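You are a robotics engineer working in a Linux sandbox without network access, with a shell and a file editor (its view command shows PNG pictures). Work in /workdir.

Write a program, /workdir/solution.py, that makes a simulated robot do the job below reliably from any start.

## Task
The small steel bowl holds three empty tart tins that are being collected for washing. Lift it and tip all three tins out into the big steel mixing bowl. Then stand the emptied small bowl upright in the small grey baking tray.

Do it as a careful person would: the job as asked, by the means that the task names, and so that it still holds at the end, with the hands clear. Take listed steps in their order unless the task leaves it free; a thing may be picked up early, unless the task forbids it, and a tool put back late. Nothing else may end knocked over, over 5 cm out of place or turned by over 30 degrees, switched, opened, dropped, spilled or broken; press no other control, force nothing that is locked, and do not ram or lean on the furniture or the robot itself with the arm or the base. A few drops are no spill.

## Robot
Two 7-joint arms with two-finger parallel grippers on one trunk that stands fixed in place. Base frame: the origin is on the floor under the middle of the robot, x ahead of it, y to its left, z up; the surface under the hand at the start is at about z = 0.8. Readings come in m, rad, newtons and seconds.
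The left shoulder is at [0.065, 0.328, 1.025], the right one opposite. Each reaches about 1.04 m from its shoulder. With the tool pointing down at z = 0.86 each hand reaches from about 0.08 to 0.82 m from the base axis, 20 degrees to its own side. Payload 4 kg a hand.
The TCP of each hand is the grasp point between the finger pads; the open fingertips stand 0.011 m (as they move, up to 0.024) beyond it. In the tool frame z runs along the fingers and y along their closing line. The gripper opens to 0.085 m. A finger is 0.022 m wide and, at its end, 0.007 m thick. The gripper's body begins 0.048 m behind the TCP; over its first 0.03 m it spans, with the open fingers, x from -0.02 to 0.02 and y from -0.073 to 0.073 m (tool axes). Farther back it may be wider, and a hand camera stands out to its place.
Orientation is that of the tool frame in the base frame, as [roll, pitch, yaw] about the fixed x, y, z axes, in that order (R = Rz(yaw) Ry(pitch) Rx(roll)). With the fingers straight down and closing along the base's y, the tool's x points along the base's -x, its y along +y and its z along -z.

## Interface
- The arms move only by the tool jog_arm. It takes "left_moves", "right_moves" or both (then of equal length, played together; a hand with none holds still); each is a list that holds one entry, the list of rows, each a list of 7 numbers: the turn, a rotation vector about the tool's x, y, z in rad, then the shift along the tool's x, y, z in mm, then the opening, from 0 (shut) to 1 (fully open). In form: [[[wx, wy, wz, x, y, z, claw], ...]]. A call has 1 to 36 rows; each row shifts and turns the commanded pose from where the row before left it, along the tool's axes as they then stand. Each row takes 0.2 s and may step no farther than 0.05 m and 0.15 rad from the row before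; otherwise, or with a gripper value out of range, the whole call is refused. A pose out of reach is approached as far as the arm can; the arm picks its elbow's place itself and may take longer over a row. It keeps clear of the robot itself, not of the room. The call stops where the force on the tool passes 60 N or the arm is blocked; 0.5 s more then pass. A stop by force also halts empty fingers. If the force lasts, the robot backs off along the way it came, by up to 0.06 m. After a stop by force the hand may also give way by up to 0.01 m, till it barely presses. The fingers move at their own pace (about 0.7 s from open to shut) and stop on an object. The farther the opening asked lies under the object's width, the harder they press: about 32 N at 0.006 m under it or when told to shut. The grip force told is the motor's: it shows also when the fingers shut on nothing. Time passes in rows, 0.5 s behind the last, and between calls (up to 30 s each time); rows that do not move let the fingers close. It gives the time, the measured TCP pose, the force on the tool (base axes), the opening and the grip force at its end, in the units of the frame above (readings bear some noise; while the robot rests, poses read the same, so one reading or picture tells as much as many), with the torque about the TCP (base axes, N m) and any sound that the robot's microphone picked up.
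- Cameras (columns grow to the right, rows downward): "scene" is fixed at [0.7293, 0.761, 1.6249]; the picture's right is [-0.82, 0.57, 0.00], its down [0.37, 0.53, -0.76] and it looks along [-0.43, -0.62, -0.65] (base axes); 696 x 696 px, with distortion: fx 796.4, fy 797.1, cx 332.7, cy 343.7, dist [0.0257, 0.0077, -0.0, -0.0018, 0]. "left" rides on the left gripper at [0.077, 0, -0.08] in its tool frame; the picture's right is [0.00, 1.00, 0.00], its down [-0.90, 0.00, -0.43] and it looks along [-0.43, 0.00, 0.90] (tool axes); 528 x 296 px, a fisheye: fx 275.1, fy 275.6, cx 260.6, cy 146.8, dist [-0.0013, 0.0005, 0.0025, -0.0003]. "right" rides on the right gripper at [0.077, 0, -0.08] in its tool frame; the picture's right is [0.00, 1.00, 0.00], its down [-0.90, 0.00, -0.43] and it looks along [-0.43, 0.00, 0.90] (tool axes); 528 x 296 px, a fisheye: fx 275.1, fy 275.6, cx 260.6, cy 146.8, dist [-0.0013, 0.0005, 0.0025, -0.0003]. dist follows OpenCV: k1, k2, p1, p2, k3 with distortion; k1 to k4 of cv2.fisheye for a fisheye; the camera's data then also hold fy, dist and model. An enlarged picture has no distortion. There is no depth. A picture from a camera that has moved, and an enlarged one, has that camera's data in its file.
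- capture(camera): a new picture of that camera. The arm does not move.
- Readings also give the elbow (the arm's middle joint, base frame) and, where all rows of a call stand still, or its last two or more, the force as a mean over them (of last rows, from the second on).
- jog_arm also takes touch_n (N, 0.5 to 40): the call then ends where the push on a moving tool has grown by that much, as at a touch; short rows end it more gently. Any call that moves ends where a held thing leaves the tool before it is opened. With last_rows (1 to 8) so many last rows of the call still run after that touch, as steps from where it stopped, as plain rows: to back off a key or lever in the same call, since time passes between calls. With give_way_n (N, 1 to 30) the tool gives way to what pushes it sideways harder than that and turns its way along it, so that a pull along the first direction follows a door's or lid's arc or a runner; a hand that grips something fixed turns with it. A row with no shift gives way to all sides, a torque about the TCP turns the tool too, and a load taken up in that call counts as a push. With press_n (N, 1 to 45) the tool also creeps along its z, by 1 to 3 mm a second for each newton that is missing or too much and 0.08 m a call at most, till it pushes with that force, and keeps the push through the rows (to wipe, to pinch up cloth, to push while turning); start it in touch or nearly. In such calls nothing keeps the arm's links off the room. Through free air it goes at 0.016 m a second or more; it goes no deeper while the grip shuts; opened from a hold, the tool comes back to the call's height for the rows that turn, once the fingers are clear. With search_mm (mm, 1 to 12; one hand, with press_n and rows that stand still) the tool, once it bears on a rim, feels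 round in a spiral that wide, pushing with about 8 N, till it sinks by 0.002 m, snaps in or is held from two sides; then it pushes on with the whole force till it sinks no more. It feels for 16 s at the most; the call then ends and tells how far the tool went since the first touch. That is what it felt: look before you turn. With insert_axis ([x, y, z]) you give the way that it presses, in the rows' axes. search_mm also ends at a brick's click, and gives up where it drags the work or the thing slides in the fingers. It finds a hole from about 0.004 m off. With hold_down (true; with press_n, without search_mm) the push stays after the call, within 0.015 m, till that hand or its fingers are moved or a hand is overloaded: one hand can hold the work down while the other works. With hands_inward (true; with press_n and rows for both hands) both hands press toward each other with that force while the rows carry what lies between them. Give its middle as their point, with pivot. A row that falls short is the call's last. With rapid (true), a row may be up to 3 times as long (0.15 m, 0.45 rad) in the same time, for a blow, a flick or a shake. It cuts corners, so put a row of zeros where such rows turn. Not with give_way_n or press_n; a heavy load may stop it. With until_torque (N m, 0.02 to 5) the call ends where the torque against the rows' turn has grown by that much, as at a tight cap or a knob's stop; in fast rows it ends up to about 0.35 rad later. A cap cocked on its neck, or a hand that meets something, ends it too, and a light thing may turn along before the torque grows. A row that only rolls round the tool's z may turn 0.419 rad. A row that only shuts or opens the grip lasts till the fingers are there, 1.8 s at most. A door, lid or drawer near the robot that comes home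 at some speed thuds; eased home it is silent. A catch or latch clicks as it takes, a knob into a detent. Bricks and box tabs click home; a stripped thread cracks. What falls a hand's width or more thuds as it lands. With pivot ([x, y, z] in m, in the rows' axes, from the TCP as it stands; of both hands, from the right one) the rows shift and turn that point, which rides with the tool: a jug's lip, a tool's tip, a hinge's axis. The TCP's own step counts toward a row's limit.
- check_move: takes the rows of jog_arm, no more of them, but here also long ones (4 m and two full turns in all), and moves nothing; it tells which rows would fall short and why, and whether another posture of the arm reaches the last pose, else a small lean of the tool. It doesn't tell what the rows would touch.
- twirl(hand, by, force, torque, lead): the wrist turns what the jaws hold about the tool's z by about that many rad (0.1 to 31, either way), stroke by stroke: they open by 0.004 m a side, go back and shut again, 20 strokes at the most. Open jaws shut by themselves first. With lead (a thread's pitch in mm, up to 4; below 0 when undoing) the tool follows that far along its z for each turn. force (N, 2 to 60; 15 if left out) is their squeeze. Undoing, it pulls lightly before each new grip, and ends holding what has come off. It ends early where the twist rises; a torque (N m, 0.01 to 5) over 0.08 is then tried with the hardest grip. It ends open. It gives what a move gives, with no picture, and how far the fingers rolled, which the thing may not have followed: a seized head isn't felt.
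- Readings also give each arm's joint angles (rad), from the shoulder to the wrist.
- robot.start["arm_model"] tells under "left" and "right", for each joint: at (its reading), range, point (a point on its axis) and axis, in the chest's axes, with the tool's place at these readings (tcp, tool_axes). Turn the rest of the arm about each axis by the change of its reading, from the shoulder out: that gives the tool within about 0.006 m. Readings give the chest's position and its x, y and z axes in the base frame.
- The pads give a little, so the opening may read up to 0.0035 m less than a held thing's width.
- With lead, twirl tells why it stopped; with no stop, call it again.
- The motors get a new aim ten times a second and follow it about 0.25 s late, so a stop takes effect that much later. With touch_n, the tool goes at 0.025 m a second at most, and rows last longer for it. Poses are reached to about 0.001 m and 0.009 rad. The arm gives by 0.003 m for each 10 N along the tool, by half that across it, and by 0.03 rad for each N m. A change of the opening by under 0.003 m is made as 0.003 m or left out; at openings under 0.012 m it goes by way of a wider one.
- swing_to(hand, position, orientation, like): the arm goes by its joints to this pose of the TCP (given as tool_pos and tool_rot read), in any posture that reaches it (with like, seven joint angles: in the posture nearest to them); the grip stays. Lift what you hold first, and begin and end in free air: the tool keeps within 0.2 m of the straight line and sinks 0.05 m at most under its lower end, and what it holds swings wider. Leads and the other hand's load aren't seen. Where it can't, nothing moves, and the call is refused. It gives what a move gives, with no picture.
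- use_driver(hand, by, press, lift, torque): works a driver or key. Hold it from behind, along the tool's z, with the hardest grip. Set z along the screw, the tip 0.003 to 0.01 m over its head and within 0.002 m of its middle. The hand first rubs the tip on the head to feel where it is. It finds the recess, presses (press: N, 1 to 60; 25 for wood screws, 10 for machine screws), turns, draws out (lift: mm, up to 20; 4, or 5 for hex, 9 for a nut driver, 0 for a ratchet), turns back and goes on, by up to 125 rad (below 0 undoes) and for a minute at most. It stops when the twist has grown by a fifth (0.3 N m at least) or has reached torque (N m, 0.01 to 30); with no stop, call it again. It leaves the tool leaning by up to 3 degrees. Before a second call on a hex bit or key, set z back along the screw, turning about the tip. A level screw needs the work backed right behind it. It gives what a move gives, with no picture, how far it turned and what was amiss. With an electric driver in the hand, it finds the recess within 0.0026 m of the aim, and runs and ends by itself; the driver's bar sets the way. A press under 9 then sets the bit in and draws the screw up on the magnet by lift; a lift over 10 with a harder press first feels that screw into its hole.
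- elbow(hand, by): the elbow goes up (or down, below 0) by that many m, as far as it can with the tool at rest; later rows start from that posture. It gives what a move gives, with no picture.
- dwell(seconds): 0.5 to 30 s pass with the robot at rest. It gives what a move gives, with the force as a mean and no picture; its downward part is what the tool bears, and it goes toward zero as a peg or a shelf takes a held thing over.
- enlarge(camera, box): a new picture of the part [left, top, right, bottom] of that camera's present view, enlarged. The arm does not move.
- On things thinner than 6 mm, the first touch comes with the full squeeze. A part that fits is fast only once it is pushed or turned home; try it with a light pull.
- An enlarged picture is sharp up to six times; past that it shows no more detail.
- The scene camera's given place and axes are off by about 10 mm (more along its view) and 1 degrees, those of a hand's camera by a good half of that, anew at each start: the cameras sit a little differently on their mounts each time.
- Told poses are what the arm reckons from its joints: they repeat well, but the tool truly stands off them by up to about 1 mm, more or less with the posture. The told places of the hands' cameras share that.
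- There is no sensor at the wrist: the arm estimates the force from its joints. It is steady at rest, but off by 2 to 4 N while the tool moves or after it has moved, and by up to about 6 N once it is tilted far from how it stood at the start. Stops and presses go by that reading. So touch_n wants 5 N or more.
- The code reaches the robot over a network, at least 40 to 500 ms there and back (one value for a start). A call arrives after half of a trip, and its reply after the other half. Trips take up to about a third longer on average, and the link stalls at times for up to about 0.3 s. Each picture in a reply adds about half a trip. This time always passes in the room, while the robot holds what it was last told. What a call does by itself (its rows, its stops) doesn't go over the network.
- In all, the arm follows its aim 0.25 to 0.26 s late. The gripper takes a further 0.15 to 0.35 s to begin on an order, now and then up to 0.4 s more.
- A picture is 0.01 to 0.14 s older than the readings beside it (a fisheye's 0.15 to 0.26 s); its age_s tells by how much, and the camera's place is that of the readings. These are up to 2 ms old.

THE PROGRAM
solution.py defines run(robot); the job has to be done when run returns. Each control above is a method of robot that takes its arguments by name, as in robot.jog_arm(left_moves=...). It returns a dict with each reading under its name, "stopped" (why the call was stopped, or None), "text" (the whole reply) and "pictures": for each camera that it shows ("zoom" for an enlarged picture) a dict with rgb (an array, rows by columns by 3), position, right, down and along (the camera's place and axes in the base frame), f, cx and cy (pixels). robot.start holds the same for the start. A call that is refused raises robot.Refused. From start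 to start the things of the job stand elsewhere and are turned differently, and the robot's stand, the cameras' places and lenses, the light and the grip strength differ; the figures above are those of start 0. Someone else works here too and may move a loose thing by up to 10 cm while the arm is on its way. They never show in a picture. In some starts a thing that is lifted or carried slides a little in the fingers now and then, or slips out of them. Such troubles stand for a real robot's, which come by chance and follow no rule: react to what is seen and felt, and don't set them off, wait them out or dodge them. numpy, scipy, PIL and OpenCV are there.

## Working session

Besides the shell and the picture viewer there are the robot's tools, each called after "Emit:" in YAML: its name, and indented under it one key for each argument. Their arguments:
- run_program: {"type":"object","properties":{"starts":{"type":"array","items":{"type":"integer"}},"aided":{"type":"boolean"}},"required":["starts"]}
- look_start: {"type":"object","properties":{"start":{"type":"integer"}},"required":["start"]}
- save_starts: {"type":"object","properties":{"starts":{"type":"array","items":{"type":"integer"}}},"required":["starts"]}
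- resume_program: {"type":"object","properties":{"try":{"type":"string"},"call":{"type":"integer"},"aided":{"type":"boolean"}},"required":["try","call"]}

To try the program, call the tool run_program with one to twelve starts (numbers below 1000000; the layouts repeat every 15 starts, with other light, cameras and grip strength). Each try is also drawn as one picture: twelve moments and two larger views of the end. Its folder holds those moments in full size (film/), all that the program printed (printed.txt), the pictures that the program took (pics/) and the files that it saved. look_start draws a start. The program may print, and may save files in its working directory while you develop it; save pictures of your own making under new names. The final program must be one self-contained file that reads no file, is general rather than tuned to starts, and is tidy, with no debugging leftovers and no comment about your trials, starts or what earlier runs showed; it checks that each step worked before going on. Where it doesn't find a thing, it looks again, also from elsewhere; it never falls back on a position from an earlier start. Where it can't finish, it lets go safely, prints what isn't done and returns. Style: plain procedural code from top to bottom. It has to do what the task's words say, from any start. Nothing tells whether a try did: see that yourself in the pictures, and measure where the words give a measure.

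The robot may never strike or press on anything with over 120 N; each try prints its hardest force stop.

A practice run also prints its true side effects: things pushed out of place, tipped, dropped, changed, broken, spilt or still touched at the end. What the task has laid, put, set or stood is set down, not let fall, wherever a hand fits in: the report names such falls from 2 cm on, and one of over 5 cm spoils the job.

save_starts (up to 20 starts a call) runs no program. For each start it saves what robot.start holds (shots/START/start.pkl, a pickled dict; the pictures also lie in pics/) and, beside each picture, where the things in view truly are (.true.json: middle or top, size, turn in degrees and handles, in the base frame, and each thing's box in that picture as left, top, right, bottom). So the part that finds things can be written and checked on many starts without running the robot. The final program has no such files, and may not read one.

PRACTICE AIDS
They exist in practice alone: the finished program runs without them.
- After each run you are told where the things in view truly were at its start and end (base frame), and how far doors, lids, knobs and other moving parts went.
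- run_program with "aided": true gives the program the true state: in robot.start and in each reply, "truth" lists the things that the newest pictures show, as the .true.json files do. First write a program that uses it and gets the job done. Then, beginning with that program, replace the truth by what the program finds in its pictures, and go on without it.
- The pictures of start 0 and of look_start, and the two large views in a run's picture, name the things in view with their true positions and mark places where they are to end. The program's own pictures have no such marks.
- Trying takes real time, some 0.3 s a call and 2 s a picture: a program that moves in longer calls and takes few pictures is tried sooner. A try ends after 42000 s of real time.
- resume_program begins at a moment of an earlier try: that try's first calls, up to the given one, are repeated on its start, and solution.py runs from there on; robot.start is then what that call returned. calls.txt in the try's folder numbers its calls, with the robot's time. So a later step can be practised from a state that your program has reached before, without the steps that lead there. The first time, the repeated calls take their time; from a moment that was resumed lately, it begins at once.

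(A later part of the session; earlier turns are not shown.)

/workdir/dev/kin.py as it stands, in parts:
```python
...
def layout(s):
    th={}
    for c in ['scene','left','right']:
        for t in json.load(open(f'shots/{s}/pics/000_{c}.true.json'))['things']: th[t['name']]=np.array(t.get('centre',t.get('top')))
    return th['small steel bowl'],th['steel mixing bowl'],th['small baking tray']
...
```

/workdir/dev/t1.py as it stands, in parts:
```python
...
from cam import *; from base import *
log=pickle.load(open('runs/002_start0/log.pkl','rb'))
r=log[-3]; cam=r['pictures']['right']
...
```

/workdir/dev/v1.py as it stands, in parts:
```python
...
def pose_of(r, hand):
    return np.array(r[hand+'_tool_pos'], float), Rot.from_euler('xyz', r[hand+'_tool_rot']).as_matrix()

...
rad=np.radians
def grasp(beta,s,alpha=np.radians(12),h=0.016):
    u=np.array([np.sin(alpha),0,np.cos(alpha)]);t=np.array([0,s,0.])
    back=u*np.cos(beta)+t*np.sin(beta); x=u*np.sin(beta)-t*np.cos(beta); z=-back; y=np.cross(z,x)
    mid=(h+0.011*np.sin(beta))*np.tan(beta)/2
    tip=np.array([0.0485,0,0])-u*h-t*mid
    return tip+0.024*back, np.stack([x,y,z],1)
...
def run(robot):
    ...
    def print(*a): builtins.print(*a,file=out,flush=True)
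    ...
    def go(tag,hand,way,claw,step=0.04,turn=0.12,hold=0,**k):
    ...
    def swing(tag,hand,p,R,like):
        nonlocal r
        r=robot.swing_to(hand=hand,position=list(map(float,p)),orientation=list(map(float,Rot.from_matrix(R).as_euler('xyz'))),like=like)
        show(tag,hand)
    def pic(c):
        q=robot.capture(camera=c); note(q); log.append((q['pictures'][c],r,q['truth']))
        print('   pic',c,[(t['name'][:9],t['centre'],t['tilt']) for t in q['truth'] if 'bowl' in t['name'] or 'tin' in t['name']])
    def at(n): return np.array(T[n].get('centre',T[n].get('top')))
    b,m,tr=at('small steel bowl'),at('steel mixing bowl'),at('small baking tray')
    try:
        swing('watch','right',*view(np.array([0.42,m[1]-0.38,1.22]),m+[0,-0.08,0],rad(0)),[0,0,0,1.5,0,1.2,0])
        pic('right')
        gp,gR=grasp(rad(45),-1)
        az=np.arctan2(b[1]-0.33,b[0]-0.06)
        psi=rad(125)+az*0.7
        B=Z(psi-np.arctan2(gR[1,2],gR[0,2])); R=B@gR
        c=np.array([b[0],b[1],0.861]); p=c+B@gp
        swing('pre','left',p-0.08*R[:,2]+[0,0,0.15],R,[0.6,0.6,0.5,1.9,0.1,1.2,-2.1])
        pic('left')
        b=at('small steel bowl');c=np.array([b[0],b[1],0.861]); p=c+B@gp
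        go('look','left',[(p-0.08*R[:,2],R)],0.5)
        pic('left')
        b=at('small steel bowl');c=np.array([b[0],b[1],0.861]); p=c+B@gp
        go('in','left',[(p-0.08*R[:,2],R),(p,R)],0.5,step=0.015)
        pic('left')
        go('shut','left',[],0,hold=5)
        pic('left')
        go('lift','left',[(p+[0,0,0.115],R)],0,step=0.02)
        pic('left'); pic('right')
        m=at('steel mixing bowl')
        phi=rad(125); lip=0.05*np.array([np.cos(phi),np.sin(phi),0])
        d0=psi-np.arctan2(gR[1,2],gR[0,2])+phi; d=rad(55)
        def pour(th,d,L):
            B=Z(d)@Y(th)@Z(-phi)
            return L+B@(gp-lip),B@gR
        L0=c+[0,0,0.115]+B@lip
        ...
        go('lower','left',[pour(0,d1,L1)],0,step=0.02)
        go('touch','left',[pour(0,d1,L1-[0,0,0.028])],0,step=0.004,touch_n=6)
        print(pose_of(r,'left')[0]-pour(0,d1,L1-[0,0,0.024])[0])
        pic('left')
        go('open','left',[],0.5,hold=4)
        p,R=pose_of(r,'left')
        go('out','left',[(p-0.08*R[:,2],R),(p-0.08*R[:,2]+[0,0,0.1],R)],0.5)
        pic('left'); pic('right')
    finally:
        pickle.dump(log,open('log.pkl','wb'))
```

```bash
cd /workdir; cat > dev/vis.py <<'E'
import cv2
import numpy as np
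from scipy.spatial.transform import Rotation

TABLE_Z = 0.80
SMALL_R, SMALL_FOOT_R, SMALL_H = 0.050, 0.037, 0.061
BIG_R, BIG_H = 0.090, 0.090
TRAY_SIZE, TRAY_H, TRAY_FLOOR = (0.24, 0.17), 0.016, 0.003
CELL = 0.002
MAP_X, MAP_Y = np.arange(0.0, 0.8, CELL), np.arange(-0.75, 0.75, CELL)

def project(cam, points):
    d = np.asarray(points, float) - cam['position']
    x, y, z = d @ cam['right'], d @ cam['down'], d @ cam['along']
    k = cam.get('dist', np.zeros(5))
    if cam.get('model') == 'fisheye':
        r = np.hypot(x, y) + 1e-12
        a = np.arctan2(r, z)
        s = a * np.polyval([k[3], k[2], k[1], k[0], 1], a * a) / r
        u, v = x * s, y * s
    else:
        x, y = x / np.maximum(z, 1e-3), y / np.maximum(z, 1e-3)
        r2 = x * x + y * y
        s = np.polyval([k[4], k[1], k[0], 1], r2)
        u = x * s + 2 * k[2] * x * y + k[3] * (r2 + 2 * x * x)
        v = y * s + k[2] * (r2 + 2 * y * y) + 2 * k[3] * x * y
    uv = np.stack([cam['cx'] + cam['f'] * u, cam['cy'] + cam.get('fy', cam['f']) * v], -1)
    return np.clip(uv, -3000, 3000).astype(np.float32)

def sample(image, uv):
    return cv2.remap(image, uv, None, cv2.INTER_LINEAR, borderMode=cv2.BORDER_CONSTANT)

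def log_colour(cam):
    return np.log(cv2.GaussianBlur(cam['rgb'].astype(np.float32), (0, 0), 0.7) + 12)

def edge_field(colour, blur, level):
    """Edge strength (0 to 1) times the cosine and sine of twice the gradient's direction."""
    smooth = cv2.GaussianBlur(colour, (0, 0), blur)
    gx, gy = cv2.Sobel(smooth, -1, 1, 0) / 8, cv2.Sobel(smooth, -1, 0, 1) / 8
    parts = cv2.GaussianBlur(np.dstack([(gx * gx - gy * gy).mean(2), (2 * gx * gy).mean(2),
                                        (gx * gx + gy * gy).mean(2)]), (0, 0), blur)
    return parts[..., :2] / (parts[..., 2:] + level ** 2)

def circle(radius, n=72):
    a = np.linspace(0, 2 * np.pi, n, endpoint=False)
    return radius * np.stack([np.cos(a), np.sin(a), 0 * a], 1)

def block(x, y, z):
    return np.array([[a, b, c] for a in x for b in y for c in z], float)

def free_view(cam, solids, margin=8):
    hidden = np.zeros(cam['rgb'].shape[:2], np.uint8)
    for points in solids:
        cv2.fillConvexPoly(hidden, cv2.convexHull(project(cam, points).astype(np.int32)), 1)
    hidden = cv2.dilate(hidden, np.ones((2 * margin + 1,) * 2, np.uint8))
    return cv2.erode(1 - hidden, np.ones((5, 5), np.uint8), borderValue=0).astype(np.float32)

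def fingers(p, R, width):
    out = []
    for side in (1, -1):
        y = side * width / 2
        tip = 0.024 - 0.013 * (width / 0.085) ** 2
        out.append(block((-0.011, 0.011), (y, y + side * 0.016), (tip, -0.03)))
        out.append(np.vstack([block((-0.016, 0.016), (y, y + side * 0.025), (tip - 0.04,)),
                              block((-0.02, 0.02), (0, side * 0.075), (-0.06,))]))
    return [s @ R.T + p for s in out]

def outline_scores(cam, field, free, outlines):
    """For closed outlines (hypotheses x points x 3): how well edges run along their visible part."""
    uv = project(cam, outlines)
    t = np.roll(uv, -1, 1) - np.roll(uv, 1, 1)
    tx, ty = t[..., 0], t[..., 1]
    edge, seen = sample(field, uv), sample(free, uv)
    along = (edge[..., 0] * (ty * ty - tx * tx) - edge[..., 1] * 2 * tx * ty) / (tx * tx + ty * ty + 1e-9)
    return (along * seen).sum(1) / np.maximum(seen.sum(1), 0.4 * uv.shape[1])

def climb(score, start, steps, rounds=40, seed=0):
    """Random hill climbing with shrinking steps; score takes a batch of parameter rows."""
    rng = np.random.default_rng(seed)
    best = np.array(start, float)
    for scale in np.geomspace(1, 0.05, rounds):
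        tries = best + scale * np.asarray(steps) * rng.normal(size=(120, len(best)))
        tries[0] = best
        values = score(tries)
        best = tries[values.argmax()]
    return best, values.max()
E
cat > dev/t3.py <<'E'
import sys,glob,pickle; sys.path.insert(0,'dev')
from vis import *; from base import pose_of; from geo import grasp
np.set_printoptions(precision=1,suppress=True,linewidth=200)
gp,gR=grasp(np.radians(45),-1)
tiles=[]
for d in ['runs/004_start10','runs/004_start4','runs/004_start2','runs/004_start8']:
    log=pickle.load(open(d+'/log.pkl','rb')); print(d); off=np.zeros(3); first=True
    for cam,r,truth in log:
        p,R=pose_of(r,'left')
        if np.linalg.norm(cam['position']-p)>0.13 or not 0.001<r['left_gripper_width']<0.02: continue
        B=R@gR.T; c=p-B@gp; piv=np.array([0.048,0,-0.008])
        free=free_view(cam,fingers(p,R,r['left_gripper_width'])); col=log_colour(cam)
        def outl(x):
            Q=Rotation.from_rotvec(np.c_[x[:,3],x[:,4],0*x[:,0]]).as_matrix()
            return (np.einsum('hij,nj->hni',Q,circle(SMALL_R)-piv)+piv+x[:,None,:3])@B.T+c+R@off
        f2=edge_field(col,1.5,0.02); f1=edge_field(col,0.7,0.06)
        if first:
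            x,s=climb(lambda x:outline_scores(cam,f2,free,outl(x)),np.zeros(5),[.004,.004,.004,0,0])
            x,s=climb(lambda x:outline_scores(cam,f1,free,outl(x)),x,[.001,.001,.001,0,0])
            off=R.T@B@x[:3]; print(' off',off*1000,s); first=False
        g=np.array([[0,0,z,a,b] for z in np.arange(-.02,.012,.002) for a in np.arange(-.7,.7,.03) for b in np.arange(-.2,.21,.04)])
        x=g[outline_scores(cam,f2,free,outl(g)).argmax()]
        x,s=climb(lambda x:outline_scores(cam,f1,free,outl(x))-((x[:,:2]/0.004)**2).sum(1)*0.03,x,[.001,.001,.002,.02,.02])
        t=[t for t in truth if t['name']=='small steel bowl'][0]
        Q=Rotation.from_rotvec([x[3],x[4],0]).as_matrix(); ax=B@Q[:,2]; mid=B@(Q@(np.array([0,0,-0.0305])-piv)+piv+x[:3])+c
        print('  t',r['t'],'w',r['left_gripper_width'],'shift',x[:3]*1000,'rot',np.degrees(x[3:]),'s %.2f'%s,'tilt %.1f'%np.degrees(np.arccos(ax[2])),t['tilt'],'err',(mid-t['centre'])*1000)
        im=cam['rgb'].copy(); im[free<0.5]//=2
        for u in project(cam,outl(x[None]))[0]: cv2.circle(im,tuple(int(round(v)) for v in u),1,(255,0,0),-1)
        if 'start10' in d: tiles.append(im[:,:330])
cv2.imwrite('dev/m.png',np.vstack([np.hstack(tiles[:4]),np.hstack(tiles[5:9])])[...,::-1])
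E
time python3 dev/t3.py
```

```text
runs/004_start10
 off [ 1.1  8.7 -1.1] 0.9397952
  t 21.9 w 0.0069 shift [ 0.1 -0.1  0.3] rot [-0.  -0.1] s 0.94 tilt 0.2 1 err [-0.9 -1.  -0.1]
  t 24.7 w 0.0069 shift [-0.1  0.4  0.3] rot [-0.3 -0.6] s 0.92 tilt 0.5 1 err [-0.9 -1.7  0.3]
  t 31.2 w 0.006 shift [ 1.8 -0.2  3.6] rot [ 6.7 -2.4] s 0.61 tilt 26.8 27 err [ 0.3 -1.   3.2]
  t 35.9 w 0.0051 shift [-0.3 -0.6 -6.3] rot [27.4 -9.7] s 0.64 tilt 64.3 73 err [-0.6 -8.8 -3. ]
  t 39.7 w 0.0051 shift [2.5 0.4 6.7] rot [15.2 -5.4] s 0.68 tilt 95.5 96 err [5.7 4.6 3.4]
  t 43.2 w 0.0048 shift [2.  1.8 8.7] rot [16.9 -6.7] s 0.73 tilt 113.9 112 err [6.9 7.3 0.9]
  t 49.4 w 0.0048 shift [ 1.6  2.2 10.4] rot [15.6 -8.2] s 0.70 tilt 26.4 20 err [ 0.1 -2.7 10.5]
  t 59.0 w 0.0039 shift [-0.   0.4 10.1] rot [2.2 3.9] s 0.52 tilt 4.6 21 err [-8.8 14.8 18.1]
  t 64.7 w 0.0039 shift [ 0.3  2.5 14.4] rot [18.1 -9.7] s 0.76 tilt 20.7 21 err [-8.3  3.  10.2]
runs/004_start4
 off [-3.2  8.2  8.6] 0.7244405
  t 31.1 w 0.0064 shift [-0.8  1.   1.1] rot [-3.5 -1. ] s 0.75 tilt 3.6 1 err [-0.5 -2.3 -0.2]
  t 33.6 w 0.006 shift [-0.7  1.3  0.2] rot [ 3.2 -1.1] s 0.74 tilt 3.2 3 err [ 0.8 -2.7  1.7]
  t 39.5 w 0.0048 shift [3.8 1.1 1.1] rot [15.8 -0.1] s 0.71 tilt 19.3 23 err [ 0.3 -1.5  6.8]
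  t 43.8 w 0.0048 shift [  0.5   2.1 -11.6] rot [ 40.9 -12.1] s 0.80 tilt 57.3 73 err [  2.6 -13.7  -8.5]
  t 46.8 w 0.0048 shift [2.  0.5 3.9] rot [13.1 -3.1] s 0.68 tilt 95.5 97 err [4.3 5.9 2.5]
  t 49.6 w 0.0048 shift [1.1 2.4 4.3] rot [ 7.8 -3.4] s 0.83 tilt 120.7 118 err [ 3.   5.7 -0.5]
  t 55.0 w 0.0048 shift [1.9 2.1 4. ] rot [10.2 -2.4] s 0.76 tilt 24.1 23 err [-0.3 -0.6  6.9]
  t 63.1 w 0.0044 shift [ 1.3  1.  15.9] rot [ 11.4 -11.2] s 0.82 tilt 15.6 12 err [-9.3  1.7 12.1]
  t 67.5 w 0.0048 shift [2.5 0.2 9.5] rot [16.7 -4.6] s 0.82 tilt 17.6 13 err [-8.2  0.5  8.8]
runs/004_start2
 off [ 9.9  0.3 -8.7] 0.94614047
  t 30.2 w 0.0067 shift [-0.   0.  -0.4] rot [0.1 0.3] s 0.95 tilt 0.4 1 err [-1.2 -1.4  0.2]
  t 33.2 w 0.0067 shift [ 0.5 -1.2  2.3] rot [-0.3 -2.1] s 0.79 tilt 2.1 1 err [ 0.5 -2.5  1.5]
  t 39.2 w 0.0067 shift [ 0.6 -1.4 -3.7] rot [3.1 1.6] s 0.67 tilt 26.7 30 err [-2.3  0.4 -2.1]
  t 44.1 w 0.0063 shift [ 0.7 -0.8 -4.8] rot [7.4 1.8] s 0.71 tilt 72.7 76 err [-3.7 -0.1  1.7]
  t 48.0 w 0.0063 shift [ 0.5 -0.2  0.9] rot [ 6.1 -2. ] s 0.75 tilt 101.1 101 err [-0.3  1.7  1.8]
  t 51.6 w 0.0063 shift [-1.   1.7 -2.9] rot [ 3.9 -0.4] s 0.78 tilt 122.3 121 err [-2.6  0.5  0.9]
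  t 57.9 w 0.0057 shift [ 1.2 -0.4 -3. ] rot [15.1  0. ] s 0.54 tilt 19.2 22 err [-2.  -0.3  2.4]
  t 66.2 w 0.0053 shift [ 3.  -0.1  5.3] rot [14.6 -4.3] s 0.79 tilt 15.3 12 err [-7.2  1.2  6.3]
  t 71.7 w 0.0053 shift [0.2 1.  6.7] rot [12.7 -4.5] s 0.79 tilt 13.4 13 err [-5.7  2.7  5.9]
runs/004_start8
 off [2.5 0.6 0.2] 0.80758125
  t 20.3 w 0.0068 shift [ 0.4 -0.2 -1.9] rot [2.3 1.1] s 0.82 tilt 2.5 1 err [-1.5 -0.6 -1.3]
  t 22.8 w 0.0068 shift [-0.6 -0.2  1. ] rot [ 1.8 -1.9] s 0.73 tilt 2.7 0 err [-1.  -1.5  0.4]
  t 28.9 w 0.0068 shift [-0.6  0.9 -8.5] rot [3.1 4.1] s 0.72 tilt 25.5 30 err [-1.7  2.3 -6. ]
  t 33.1 w 0.0068 shift [ 0.5 -1.2 -6.1] rot [36.8 -4. ] s 0.70 tilt 54.0 80 err [  5.2  -5.2 -11.1]
  t 36.4 w 0.0068 shift [-0.5 -0.   1.1] rot [ 0.2 -2.2] s 0.71 tilt 106.3 105 err [-1.3  2.3  0. ]
  t 39.4 w 0.0068 shift [ 0.3 -0.2 -0.1] rot [ 1.1 -0.5] s 0.78 tilt 124.3 124 err [-1.2  2.2 -0.2]
  t 45.1 w 0.0068 shift [ 2.3 -1.8 -1.2] rot [5.  1.4] s 0.65 tilt 25.2 30 err [-0.2  0.4  0. ]
  t 53.7 w 0.0068 shift [ 0.5 -1.   0.9] rot [ 2.7 -0.5] s 0.80 tilt 2.6 1 err [ 1.3  1.4 -0.6]
  t 59.5 w 0.0068 shift [ 0.1 -0.7 -8.6] rot [7.4 5.5] s 0.72 tilt 9.2 1 err [ 3.8  2.  -5.3]
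real	0m6.615s
user	0m5.866s
sys	0m0.729s
```

View /workdir/dev/m.png

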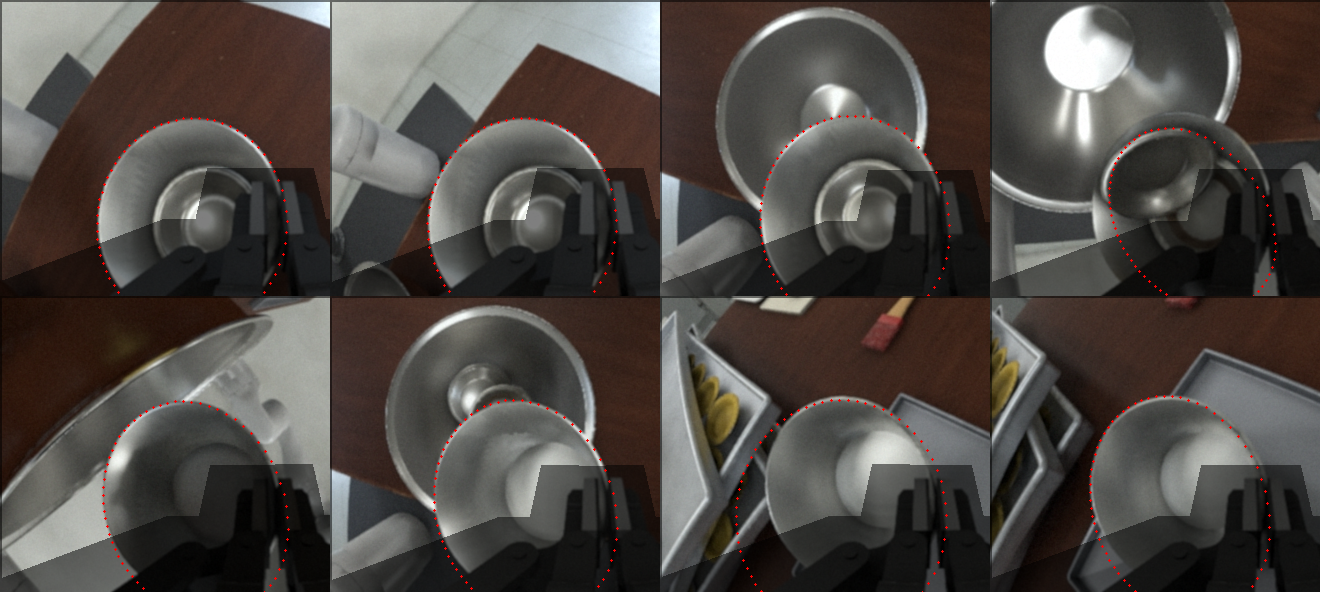

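```bash
cd /workdir; cat > dev/mk_exp.py <<'E'
import sys
beta,h=sys.argv[1:3]
s=open('dev/v1.py').read()
s=s.replace("grasp(rad(45),-1)","grasp(rad(%s),-1,h=%s)"%(beta,h))
i=s.index("        go('lift'"); j=s.index("    finally:")
s=s[:i]+'''        def rel():
            t=[t for t in r['truth'] if t['name']=='small steel bowl'][0]
            pp,RR=pose_of(r,'left'); Bn=RR@gR.T
            print('REL',r['t'],'z %.3f'%pp[2],((np.array(t['centre'])-(pp-Bn@gp))@Bn*1000+[0,0,30.5]).round(0),t['tilt'],r['left_gripper_width'],r['left_gripper_force'],r['stopped'])
        rel()
        for k in range(4):
            go('lift','left',[(p+[0,0,0.03*(k+1)],R)],0,step=0.015); rel()
        for k in range(28):
            go('move','left',[(p+[0,-0.06*abs((k+1+3)%6-3),0.12],R)],0,step=0.02); rel()
            if r['stopped']: break
        pic('left'); pic('scene')
'''+s[j:]
open('solution.py','w').write(s)
E
python3 dev/mk_exp.py 30 0.018
```

```text
(no output)
```

Emit:
run_program:
  starts: [10,4]
  aided: true

```text
start 10: the program ran to its end; ended at 77 s after 44 calls; force stops 0; side effects: weighing cup is still touched; picture: runs/005_start10/film.png
truly, at the start (base frame, m): small steel bowl middle [0.358, 0.469, 0.83], turned 104.0 degrees; steel mixing bowl middle [0.289, 0.215, 0.845], turned 71.0 degrees; bright tart tin middle [0.358, 0.469, 0.819], turned 105.0 degrees; small baking tray top [0.365, -0.241, 0.803], turned 97.0 degrees; tart shell middle [0.581, 0.093, 0.901], turned -26.0 degrees; tart shell middle [0.609, 0.024, 0.901], turned 161.0 degrees; tart shell middle [0.548, 0.055, 0.841], turned 150.0 degrees; grey rag middle [0.533, 0.432, 0.813], its own corners [[0.566, 0.422, 0.801], [0.55, 0.503, 0.816], [0.513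, 0.519, 0.817], [0.483, 0.352, 0.801]], 35% lying open; custard jug middle [0.504, 0.253, 0.86], turned -93.0 degrees; tart shell middle [0.537, -0.071, 0.841], turned 33.0 degrees; tart shell middle [0.626, 0.15, 0.901], turned -48.0 degrees; tart shell middle [0.653, 0.083, 0.901], turned -86.0 degrees; tart shell middle [0.589, 0.116, 0.841], turned 101.0 degrees; tart shell middle [0.68, 0.014, 0.901], turned -171.0 degrees; tart shell middle [0.698, 0.139, 0.901], turned 92.0 degrees; tart shell middle [0.616, -0.189, 0.871], turned -22.0 degrees
truly, at the end (base frame, m): small steel bowl middle [0.355, 0.353, 0.949], turned 100.0 degrees; steel mixing bowl middle [0.289, 0.215, 0.845], turned 71.0 degrees; bright tart tin middle [0.353, 0.356, 0.929], turned 100.0 degrees; browned tart tin middle [0.353, 0.355, 0.933], turned 100.0 degrees; bright tart tin middle [0.353, 0.355, 0.937], turned 100.0 degrees; small baking tray top [0.365, -0.241, 0.803], turned 97.0 degrees; custard jug middle [0.504, 0.253, 0.86], turned -93.0 degrees; grey rag middle [0.533, 0.432, 0.813], its own corners [[0.566, 0.422, 0.801], [0.55, 0.503, 0.816], [0.513, 0.519, 0.817], [0.483, 0.352, 0.801]], 35% lying open; tart shell middle [0.626, 0.15, 0.901], turned -48.0 degrees; tart shell middle [0.581, 0.093, 0.901], turned -26.0 degrees; tart shell middle [0.575, -0.129, 0.871], turned -161.0 degrees; tart shell middle [0.537, -0.071, 0.841], turned 33.0 degrees; small baking tray middle [0.365, -0.241, 0.808], turned 97.0 degrees; tart shell middle [0.609, 0.024, 0.901], turned 161.0 degrees; tart shell middle [0.548, 0.055, 0.841], turned 150.0 degrees; tart shell middle [0.698, 0.139, 0.901], turned 92.0 degrees

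start 4: the program ran to its end; ended at 79 s after 44 calls; force stops 0; side effects: weighing cup is still touched; picture: runs/005_start4/film.png
truly, at the start (base frame, m): small steel bowl middle [0.199, 0.411, 0.83], turned -173.0 degrees; steel mixing bowl middle [0.276, 0.143, 0.845], turned -1.0 degrees; bright tart tin middle [0.199, 0.411, 0.811], turned -173.0 degrees; bright tart tin middle [0.199, 0.411, 0.819], turned -172.0 degrees; small baking tray top [0.359, -0.267, 0.803], turned 96.0 degrees; tart shell middle [0.577, 0.065, 0.901], turned -26.0 degrees; tart shell middle [0.604, -0.004, 0.901], turned 161.0 degrees; tart shell middle [0.649, 0.055, 0.901], turned -86.0 degrees; tart shell middle [0.544, 0.028, 0.841], turned 150.0 degrees; tart shell middle [0.622, 0.122, 0.901], turned -48.0 degrees; tart shell middle [0.676, -0.015, 0.901], turned -171.0 degrees; custard jug middle [0.501, 0.226, 0.86], turned -94.0 degrees; tart shell middle [0.532, -0.098, 0.841], turned 33.0 degrees; tart shell middle [0.585, 0.088, 0.841], turned 101.0 degrees; tart shell middle [0.694, 0.111, 0.901], turned 92.0 degrees; tart shell middle [0.72, 0.043, 0.901], turned 112.0 degrees
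truly, at the end (base frame, m): small steel bowl middle [0.197, 0.295, 0.949], turned -177.0 degrees; steel mixing bowl middle [0.276, 0.143, 0.845], turned -1.0 degrees; bright tart tin middle [0.195, 0.296, 0.93], turned -176.0 degrees; browned tart tin middle [0.196, 0.296, 0.934], turned -176.0 degrees; bright tart tin middle [0.196, 0.295, 0.938], turned -176.0 degrees; small baking tray top [0.359, -0.267, 0.803], turned 96.0 degrees; custard jug middle [0.501, 0.226, 0.86], turned -94.0 degrees; grey rag middle [0.531, 0.405, 0.813], its own corners [[0.564, 0.395, 0.801], [0.549, 0.475, 0.816], [0.512, 0.492, 0.817], [0.481, 0.325, 0.801]], 35% lying open; tart shell middle [0.569, -0.156, 0.871], turned -162.0 degrees; small baking tray middle [0.359, -0.267, 0.808], turned 96.0 degrees; tart shell middle [0.532, -0.098, 0.841], turned 33.0 degrees; tart shell middle [0.562, -0.165, 0.841], turned 63.0 degrees; tart shell middle [0.61, -0.217, 0.871], turned -22.0 degrees; tart shell middle [0.604, -0.004, 0.901], turned 161.0 degrees; tart shell middle [0.577, 0.065, 0.901], turned -26.0 degrees; tart shell middle [0.544, 0.028, 0.841], turned 150.0 degrees
```

```bash
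cd /workdir; for d in $(ls -d runs/* | tail -2); do echo $d; grep REL $d/trace.txt | cut -c5-150 | paste - - ; done
```

```text
runs/005_start10
22.1 z 0.864 [1. 0. 0.] 1 0.006 27.8 None	24.2 z 0.894 [ 1. -0.  0.] 1 0.006 27.4 None
25.6 z 0.923 [ 1. -1. -0.] 1 0.006 27.8 None	27.2 z 0.953 [ 0.  0. -0.] 1 0.006 27.8 None
28.7 z 0.984 [ 0. -1.  0.] 1 0.006 27.4 None	30.5 z 0.984 [ 0. -0.  0.] 1 0.006 27.0 None
32.2 z 0.984 [ 1. -0.  0.] 0 0.006 27.2 None	34.1 z 0.983 [ 1.  2. -1.] 3 0.0057 26.9 None
35.6 z 0.984 [ 1.  1. -0.] 3 0.0057 26.8 None	37.2 z 0.983 [ 0.  2. -1.] 3 0.0057 27.4 None
38.8 z 0.983 [ 0.  2. -1.] 3 0.0057 26.5 None	40.3 z 0.984 [ 0.  2. -1.] 3 0.0057 27.0 None
42.0 z 0.983 [-0.  4. -2.] 6 0.0051 26.7 None	43.6 z 0.984 [-0.  4. -2.] 6 0.0051 26.7 None
45.1 z 0.983 [ 0.  4. -2.] 6 0.0051 26.8 None	46.7 z 0.984 [-0.  4. -2.] 6 0.0051 26.5 None
48.4 z 0.983 [ 0.  4. -1.] 6 0.0051 26.1 None	50.0 z 0.985 [ 1.  4. -2.] 6 0.0051 26.7 None
51.7 z 0.984 [-0.  6. -2.] 8 0.0051 26.5 None	53.5 z 0.983 [-0.  6. -2.] 8 0.0051 26.6 None
55.1 z 0.985 [ 0.  5. -1.] 8 0.0051 26.3 None	56.9 z 0.985 [-0.  6. -2.] 8 0.0051 26.3 None
58.6 z 0.983 [ 0.  5. -1.] 8 0.0051 26.4 None	60.4 z 0.984 [ 0.  6. -1.] 8 0.0051 26.5 None
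62.0 z 0.984 [-1.  5. -2.] 8 0.0051 26.6 None	63.6 z 0.984 [-0.  5. -2.] 8 0.0051 26.4 None
65.2 z 0.983 [-0.  5. -2.] 8 0.0051 26.6 None	66.8 z 0.984 [ 1.  6. -2.] 8 0.0051 25.9 None
68.6 z 0.984 [-0.  6. -2.] 8 0.0051 26.7 None	70.2 z 0.984 [ 0.  5. -2.] 8 0.0051 26.3 None
71.7 z 0.984 [-1.  6. -2.] 8 0.0051 26.6 None	73.3 z 0.984 [-0.  6. -1.] 8 0.0051 26.8 None
75.0 z 0.984 [-0.  6. -2.] 8 0.0051 26.8 None	
runs/005_start4
30.6 z 0.864 [1. 0. 1.] 1 0.006 41.7 None	32.3 z 0.894 [1. 1. 1.] 1 0.006 41.5 None
33.7 z 0.924 [1. 1. 1.] 1 0.006 42.1 None	35.1 z 0.954 [1. 1. 1.] 1 0.006 41.0 None
36.5 z 0.984 [1. 1. 0.] 1 0.006 41.3 None	38.1 z 0.984 [0. 1. 0.] 1 0.006 41.0 None
39.7 z 0.983 [1. 1. 0.] 1 0.006 41.2 None	41.1 z 0.984 [1. 1. 0.] 1 0.006 41.1 None
42.4 z 0.983 [1. 1. 1.] 1 0.006 41.4 None	43.8 z 0.984 [1. 1. 0.] 1 0.006 41.2 None
45.2 z 0.984 [ 0.  2. -0.] 3 0.006 41.3 None	46.6 z 0.983 [1. 2. 0.] 3 0.006 41.3 None
47.9 z 0.984 [1. 2. 0.] 3 0.006 41.3 None	49.3 z 0.984 [ 1.  2. -0.] 2 0.006 41.2 None
50.9 z 0.984 [ 1.  2. -1.] 2 0.006 41.1 None	52.2 z 0.984 [ 1.  2. -0.] 2 0.006 41.3 None
53.8 z 0.984 [0. 2. 0.] 3 0.006 41.2 None	55.4 z 0.983 [ 0.  3. -1.] 4 0.0056 41.2 None
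56.9 z 0.984 [ 1.  3. -0.] 4 0.0056 40.5 None	58.6 z 0.984 [ 0.  3. -1.] 4 0.0056 40.6 None
60.1 z 0.984 [ 1.  3. -0.] 4 0.0056 41.2 None	61.6 z 0.984 [ 1.  2. -0.] 4 0.0056 40.9 None
63.2 z 0.984 [ 0.  3. -0.] 4 0.0056 41.0 None	64.8 z 0.984 [ 0.  3. -0.] 4 0.0056 40.9 None
66.2 z 0.984 [ 1.  3. -0.] 4 0.0056 41.1 None	67.6 z 0.984 [ 1.  3. -1.] 4 0.0056 41.5 None
69.1 z 0.983 [ 0.  3. -1.] 4 0.0056 40.8 None	70.5 z 0.984 [ 0.  3. -1.] 4 0.0056 40.8 None
71.9 z 0.983 [ 0.  3. -0.] 4 0.0056 40.7 None	73.6 z 0.984 [ 0.  3. -0.] 4 0.0056 40.7 None
75.0 z 0.984 [ 1.  3. -0.] 4 0.0056 40.9 None	76.3 z 0.984 [ 0.  3. -0.] 4 0.0056 41.0 None
77.7 z 0.982 [ 0.  4. -1.] 6 0.0052 40.6 None	
```

```bash
cd /workdir; cat > dev/t4.py <<'E'
import sys,glob,pickle; sys.path.insert(0,'dev')
from vis import *; from base import pose_of
tiles=[]
for s in (8,2,7):
    r=pickle.load(open(f'shots/{s}/start.pkl','rb')); cam=r['pictures']['left']; p,R=pose_of(r,'left')
    im=cv2.resize((255*(cam['rgb']/255.)**0.55).astype(np.uint8),None,fx=3,fy=3,interpolation=cv2.INTER_CUBIC)
    for sd in (1,-1):
        P=block((-0.011,0.011),(sd*0.0425,sd*0.0495),(0.011,0.011-0.0375))@R.T+p
        for u in project(cam,P): cv2.circle(im,tuple(int(round(v*3+1)) for v in u),2,(255,0,0),-1)
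    tiles.append(im[520:,200:1400])
cv2.imwrite('dev/m.png',np.vstack(tiles)[...,::-1])
E
python3 dev/t4.py; grep -A1 -h -E '^tilt (80|105)' runs/004_*/trace.txt | grep 'pic left' | python3 -c "
import sys,re
for l in sys.stdin: print(re.findall(r'small ste\', \[.*?\], (\d+)',l), [m for m in re.findall(r'(?:bright ta|browned t)\', \[\S+ \S+ (\S+)\]',l)],end=' | ')"
```

```text
['80'] ['0.944', '0.927'] | ['105'] ['0.841', '0.824', '0.822'] | ['73'] ['0.937', '0.92'] | ['96'] ['0.822', '0.825', '0.823'] | ['76'] ['0.942', '0.921'] | ['101'] ['0.824', '0.828', '0.811'] | ['73'] ['0.935', '0.919'] | ['97'] ['0.819', '0.824', '0.811'] | ['79'] ['0.944', '0.924'] | ['104'] ['0.824', '0.828', '0.811'] | ['80'] ['0.945', '0.943', '0.921'] | ['105'] ['0.829', '0.828', '0.811'] | ['79'] ['0.922', '0.816', '0.811'] | ['105'] ['0.827', '0.816', '0.811'] | 
```

View /workdir/dev/m.png

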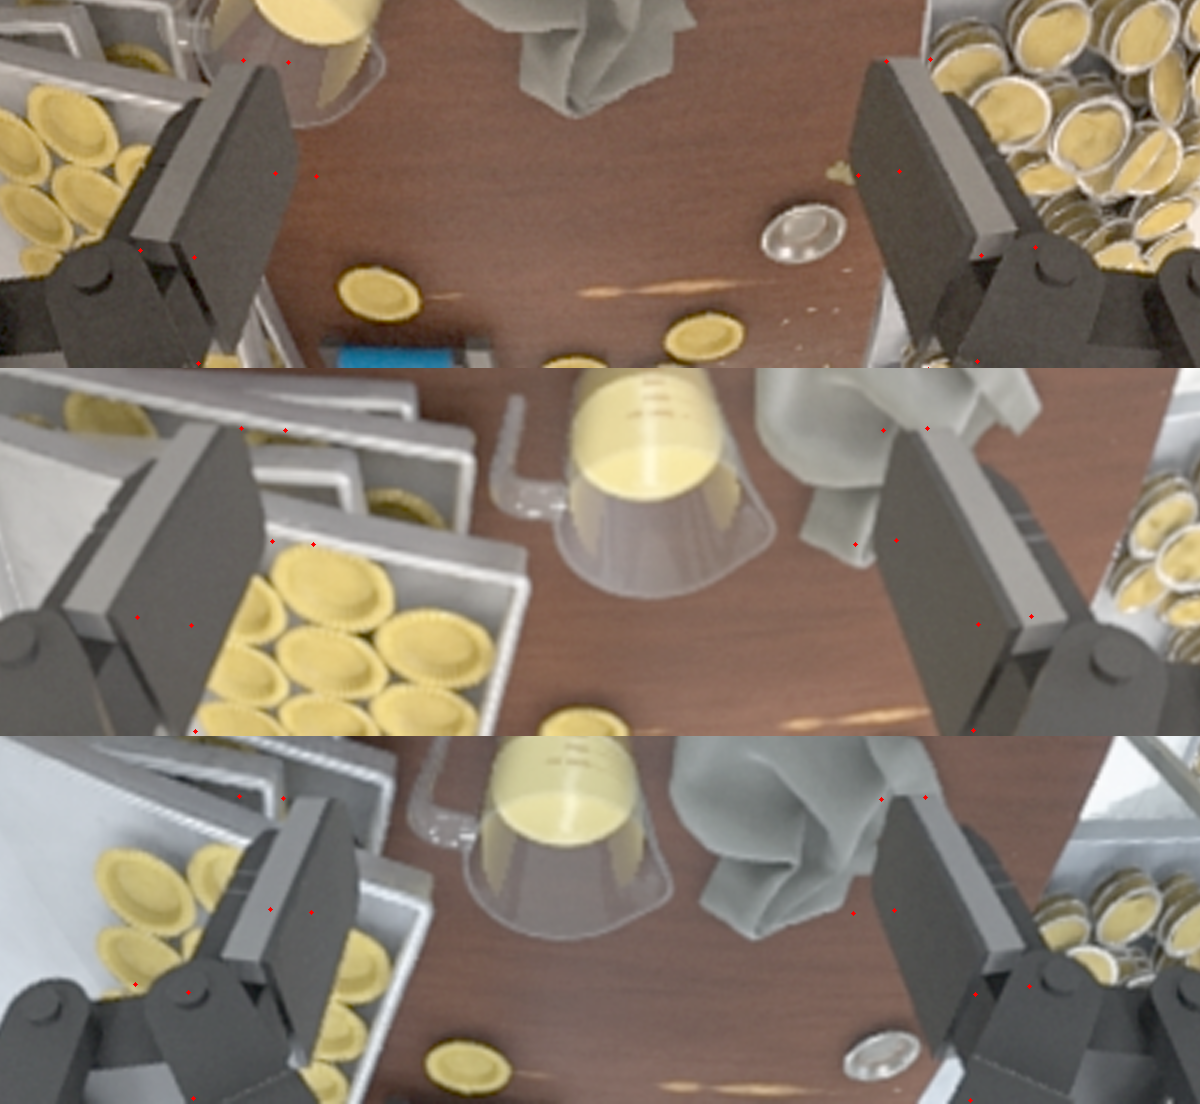

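```bash
cd /workdir; cat >> dev/vis.py <<'E'

def pad_outlines(p, R, width):
    """The side face and the inner face of both finger pads, when fully open."""
    out = []
    for side in (1, -1):
        y0, y1, z0, z1 = side * width / 2, side * (width / 2 + PT), PZ0, PZ1
        for corners in ([(0.011, y0, z0), (0.011, y1, z0), (0.011, y1, z1), (0.011, y0, z1)],
                        [(0.011, y0, z0), (-0.011, y0, z0), (-0.011, y0, z1), (0.011, y0, z1)]):
            corners = np.array(corners)
            out.append(np.vstack([np.linspace(a, b, n, endpoint=False) for a, b, n in
                                  zip(corners, np.roll(corners, -1, 0), (5, 14, 5, 14))]))
    return [o @ R.T + p for o in out]
PT,PZ0,PZ1=0.0065,0.009,-0.026
def camera_shift(cam, p, R, width):
    colour, free = log_colour(cam), free_view(cam, [])
    pads = pad_outlines(p, R, width)
    def scorer(field):
        return lambda shifts: np.mean([outline_scores(cam, field, free, pad - (shifts @ R.T)[:, None]) for pad in pads], 0)
    steps = np.arange(-0.016, 0.0161, 0.0015)
    grid = block(steps, steps, steps)
    coarse = scorer(edge_field(colour, 0.9, 0.03))(grid)
    fine = scorer(edge_field(colour, 0.6, 0.04))
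    return max((climb(fine, grid[i], [0.001] * 3, 12) for i in np.argsort(-coarse)[:4]), key=lambda fit: fit[1])

def top_view(cam, xs, ys, z):
    uv = project(cam, np.dstack(np.meshgrid(xs, ys, [z])).reshape(len(ys), len(xs), 3))
    colour, seen = sample(cam['colour'], uv), sample(cam['free'], uv)
    red, yellow = colour[..., 0] - colour[..., 1], colour[..., 1] - colour[..., 2]
    wood = np.clip((red - 0.15) / 0.12, 0, 1) * np.clip((0.7 - yellow) / 0.2, 0, 1)
    grey = np.clip((0.27 - red) / 0.12, 0, 1) * np.clip((0.55 - yellow) / 0.2, 0, 1)
    return edge_field(colour, 0.7, 0.05) * seen[..., None], grey * seen, wood * seen, seen

def match(view, depth, cell):
    edges, grey, wood, seen = view
    def total(layer, kernel):
        return cv2.filter2D(layer, -1, kernel.astype(np.float32), borderType=cv2.BORDER_CONSTANT)
    def visible(kernel):
        return np.maximum(total(seen, kernel), 0.45 * kernel.sum())
    ny, nx = np.gradient(depth, cell)
    line = np.exp(-0.5 * (depth / (0.7 * cell)) ** 2)
    inside, around = depth < -0.004, (depth > 0.004) & (depth < 0.02)
    sharp = (total(edges[..., 0], line * (nx * nx - ny * ny)) + total(edges[..., 1], line * 2 * nx * ny)) / visible(line)
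    return sharp * (total(grey, inside) / visible(inside)) ** 2 * (0.7 + 0.3 * total(wood, around) / visible(around))

def search(cam, area, heights, cell, reach, shapes):
    (x0, x1), (y0, y1) = area
    n = int(reach / cell) + 1
    xs, ys = np.arange(x0 - n * cell, x1 + n * cell, cell), np.arange(y0 - n * cell, y1 + n * cell, cell)
    kx, ky = np.meshgrid(*[np.arange(-n, n + 1) * cell] * 2)
    best = (-1, None, None); maps=[]
    for z in heights:
        view = top_view(cam, xs, ys, z)
        for label, shape in shapes:
            scores = match(view, shape(kx, ky), cell)[n:-n, n:-n]; maps.append(scores)
            row, col = np.unravel_index(scores.argmax(), scores.shape)
            if scores[row, col] > best[0]:
                best = (scores[row, col], np.array([xs[n + col], ys[n + row], z]), label)
    return best+((np.max(maps,0),xs[n:-n],ys[n:-n]),)
def disc(r): return [(0, lambda x,y: np.hypot(x,y)-r)]
def rect(yaws): return [(a, lambda x,y,a=a: np.maximum(abs(x*np.cos(a)+y*np.sin(a))-TRAY_SIZE[0]/2, abs(y*np.cos(a)-x*np.sin(a))-TRAY_SIZE[1]/2)) for a in yaws]
E
cat > dev/t5.py <<'E'
import sys,glob,pickle,time; sys.path.insert(0,'dev')
from vis import *; from base import pose_of; from kin import layout
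np.set_printoptions(precision=1,suppress=True,linewidth=200)
AREA=((0.1,0.62),(-0.6,0.65))
S=[]
for s in range(15):
    r=pickle.load(open(f'shots/{s}/start.pkl','rb')); o=[]
    for h in ('left','right'):
        sh,sc=camera_shift(r['pictures'][h],*pose_of(r,h),r[h+'_gripper_width']); S.append(sh); o.append('%s %.2f'%(sh*1000,sc))
    cam=r['pictures']['scene']; cam['colour']=log_colour(cam); cam['free']=free_view(cam,[])
    t0=time.time()
    for tr,(hs,cell,reach,sh) in zip(layout(s),[([0.861],0.002,0.072,disc(SMALL_R)),([0.89],0.003,0.112,disc(BIG_R)),([0.816],0.004,0.17,rect(np.radians(np.arange(0,180,3))))]):
        sc,c,a,(M,xs,ys)=search(cam,AREA,hs,cell,reach,sh)
        M[np.hypot(*np.meshgrid(xs-tr[0],ys-tr[1]))<0.05]=0
        o.append('%s %.2f/%.2f'%((c-tr)[:2]*1000,sc,M.max()))
    print(s,' | '.join(o),'%.1fs'%(time.time()-t0))
print(np.mean(S,0)*1000,np.std(S,0)*1000)
E
time python3 dev/t5.py
```

```text
0 [-2.6  3.   5.1] 0.68 | [-0.2  2.4 -0.9] 0.72 | [  4. -13.] 0.73/0.52 | [ -1. -16.] 0.77/0.34 | [ -6. -20.] 0.78/0.58 1.9s
1 [-1.7 -3.2 -1.8] 0.70 | [-1.6  5.2 12.1] 0.73 | [-23.  15.] 0.68/0.31 | [-29.   8.] 0.78/0.26 | [-34.   0.] 0.69/0.41 1.9s
2 [-9.7  2.7  9.1] 0.70 | [8.1 1.6 0.5] 0.68 | [14. -9.] 0.93/0.29 | [ 18. -11.] 0.89/0.35 | [19. -9.] 0.91/0.40 1.9s
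3 [ 1.2  1.2 12.3] 0.71 | [-7.8 -2.4  7.6] 0.72 | [16.  6.] 0.95/0.59 | [18.  9.] 0.96/0.24 | [10. 16.] 0.33/0.29 1.9s
4 [ 2.2 -5.4 -2.2] 0.69 | [-0.  -4.2 -8.1] 0.72 | [-9. 15.] 0.62/0.50 | [-8. 10.] 0.78/0.28 | [-7. 11.] 0.71/0.34 1.9s
5 [-6.3 -5.   6. ] 0.68 | [-8.6  3.2 11. ] 0.74 | [ 12. -16.] 0.94/0.41 | [ 16. -12.] 0.80/0.32 | [12. -2.] 0.85/0.34 1.9s
6 [-1.  -2.9  2.6] 0.71 | [-1.1 -1.3  4.4] 0.76 | [-5.  2.] 0.78/0.30 | [-17.  -4.] 0.77/0.29 | [-24.  -9.] 0.63/0.54 1.9s
7 [ 3.2 -5.7 -8.2] 0.69 | [ 5.8  7.3 -4. ] 0.67 | [19. -1.] 0.67/0.50 | [23.  5.] 0.84/0.27 | [28. 15.] 0.81/0.38 1.9s
8 [-2.1  1.7  1.2] 0.62 | [-6.2 14.2 14.7] 0.61 | [14. 16.] 0.51/0.32 | [14. 16.] 0.88/0.36 | [15. 13.] 0.90/0.38 1.9s
9 [-2.9  3.2  5.4] 0.66 | [2.5 3.5 0.3] 0.72 | [ 7. 16.] 0.75/0.32 | [ 8. 19.] 0.96/0.30 | [13. 32.] 0.90/0.64 1.9s
10 [ 0.7 -5.4 -1.7] 0.64 | [ 6.5  2.  -6.8] 0.71 | [ -4. -13.] 0.91/0.37 | [ -0. -11.] 0.85/0.35 | [  3. -11.] 0.85/0.41 1.9s
11 [-2.5  3.   7.6] 0.71 | [4.1 0.5 4.9] 0.66 | [-4. 16.] 0.74/0.41 | [-4. 13.] 0.80/0.35 | [-3. 16.] 0.79/0.43 1.9s
12 [ 3.  -1.9  3.8] 0.69 | [-5.3  8.4  6.8] 0.69 | [10. -2.] 0.67/0.28 | [5. 5.] 0.74/0.30 | [-5. 12.] 0.91/0.53 1.9s
13 [-5.5  0.7 -2.5] 0.70 | [-1.2 -1.2 14.2] 0.66 | [ 2. 10.] 0.60/0.47 | [-0.  3.] 0.79/0.33 | [4. 0.] 0.86/0.40 1.9s
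14 [-3.4 -4.4  5.3] 0.74 | [ 4.3 -0.3 -2.8] 0.64 | [-12.  -2.] 0.62/0.47 | [-8. -3.] 0.78/0.35 | [-4. -1.] 0.75/0.44 1.9s
[-0.9  0.7  3.2] [4.5 4.5 6.3]
real	0m34.673s
user	0m33.768s
sys	0m1.373s
```

```bash
cd /workdir; cat > dev/t6.py <<'E'
import sys,glob,pickle,time; sys.path.insert(0,'dev')
import vis
from vis import *; from base import pose_of; from kin import layout
np.set_printoptions(precision=1,suppress=True,linewidth=200)
AREA=((0.1,0.62),(-0.6,0.65))
ef=vis.edge_field
for blur,level,cell in [(0.7,0.05,0.002),(0.7,0.025,0.002),(0.5,0.03,0.0015),(0.7,0.02,0.0015),(1.0,0.015,0.0015)]:
  vis.edge_field=lambda c,b,l: ef(c,blur,level)
  o=[]
  for s in range(15):
    r=pickle.load(open(f'shots/{s}/start.pkl','rb'))
    cam=r['pictures']['scene']; cam['colour']=log_colour(cam); cam['free']=free_view(cam,[])
    tr,m,_=layout(s)
    sc,c,a,(M,xs,ys)=search(cam,AREA,[0.861],cell,0.072,disc(SMALL_R))
    M[np.hypot(*np.meshgrid(xs-tr[0],ys-tr[1]))<0.05]=0
    i,j=np.unravel_index(M.argmax(),M.shape)
    o.append('%.2f/%.2f%s'%(sc,M.max(),'m' if np.hypot(xs[j]-m[0],ys[i]-m[1])<0.09 else '(%.2f,%.2f)'%(xs[j],ys[i]) if M.max()>0.45 else ''))
  print(blur,level,cell,' '.join(o))
vis.edge_field=ef
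for pz in [(0.0065,0.009,-0.026),(0.0065,0.011,-0.0255),(0.0065,0.010,-0.024)]:
  vis.PT,vis.PZ0,vis.PZ1=pz; E=[];SC=[]
  for d in sorted(glob.glob('runs/004*'))+['runs/003_start0']:
    s=int(d.split('start')[1]); r=pickle.load(open(f'shots/{s}/start.pkl','rb'))
    sh,sc=camera_shift(r['pictures']['left'],*pose_of(r,'left'),r['left_gripper_width']); SC.append(sc)
    log=pickle.load(open(d+'/log.pkl','rb')); e=[]
    for cam,r,truth in log[1:3]:
        p,R=pose_of(r,'left'); cam['position']=cam['position']+R@sh
        cam['colour']=log_colour(cam); cam['free']=free_view(cam,fingers(p,R,r['left_gripper_width']))
        tr=layout(s)[0]
        sc,c,a,_=search(cam,((tr[0]-.03,tr[0]+.03),(tr[1]-.03,tr[1]+.03)),np.arange(0.845,0.88,0.002),0.001,0.072,disc(SMALL_R))
        e+=[*((c-tr-[0,0,0.031])@R*1000),sc*10]
    E.append(e)
  print(pz,np.mean(SC).round(3),'mean',np.mean(E,0),'std',np.std(E,0))
E
time python3 dev/t6.py
```

```text
0.7 0.05 0.002 0.73/0.52(0.60,0.36) 0.68/0.31m 0.93/0.29 0.95/0.59(0.55,0.39) 0.62/0.50(0.52,0.37) 0.94/0.41 0.78/0.30m 0.67/0.50(0.61,0.22) 0.51/0.32m 0.75/0.32 0.91/0.37 0.74/0.41 0.67/0.28 0.60/0.47(0.56,0.32) 0.62/0.47(0.57,0.39)
0.7 0.025 0.002 0.76/0.58(0.60,0.36) 0.72/0.35m 0.97/0.33 0.97/0.62(0.55,0.39) 0.66/0.58(0.52,0.37) 0.97/0.45 0.80/0.34m 0.69/0.58(0.61,0.22) 0.56/0.39 0.79/0.34m 0.95/0.43 0.76/0.47(0.61,0.27) 0.72/0.38 0.66/0.55(0.57,0.32) 0.66/0.53(0.57,0.39)
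0.5 0.03 0.0015 0.77/0.49(0.60,0.36) 0.69/0.31m 0.96/0.30m 0.97/0.57(0.55,0.39) 0.67/0.53(0.52,0.37) 0.97/0.37 0.79/0.30m 0.71/0.51(0.61,0.22) 0.55/0.32m 0.80/0.32m 0.95/0.38 0.76/0.43 0.73/0.30 0.65/0.49(0.57,0.32) 0.66/0.48(0.57,0.39)
0.7 0.02 0.0015 0.78/0.54(0.60,0.36) 0.73/0.35m 0.97/0.31m 0.97/0.61(0.55,0.39) 0.69/0.59(0.52,0.37) 0.98/0.41 0.81/0.33m 0.71/0.57(0.61,0.22) 0.57/0.37 0.80/0.34m 0.96/0.42 0.77/0.47(0.61,0.27) 0.74/0.36 0.68/0.54(0.57,0.32) 0.68/0.53(0.57,0.39)
1.0 0.015 0.0015 0.77/0.61(0.61,0.36) 0.74/0.37m 0.98/0.34 0.97/0.62(0.55,0.39) 0.68/0.62(0.52,0.37) 0.98/0.46(0.61,0.32) 0.81/0.35m 0.70/0.61(0.61,0.22) 0.58/0.42 0.80/0.35m 0.96/0.44 0.77/0.49(0.61,0.27) 0.74/0.41 0.68/0.57(0.57,0.32) 0.67/0.55(0.57,0.39)
(0.0065, 0.009, -0.026) 0.672 mean [ 0.9  0.7 -2.2  8.1 -1.2  0.9  0.5  8. ] std [2.1 2.3 3.3 1.1 1.1 1.6 1.6 1.2]
(0.0065, 0.011, -0.0255) 0.661 mean [ 0.7  0.9 -1.5  8.1 -1.5  0.8  1.2  8. ] std [1.9 2.1 3.2 1.1 0.8 1.5 1.4 1.2]
(0.0065, 0.01, -0.024) 0.675 mean [ 0.6  0.8  0.   8.1 -1.3  0.8  2.4  8.1] std [2.4 2.1 3.4 1.1 0.8 1.4 1.9 1.2]
real	0m36.846s
user	0m35.782s
sys	0m1.689s
```

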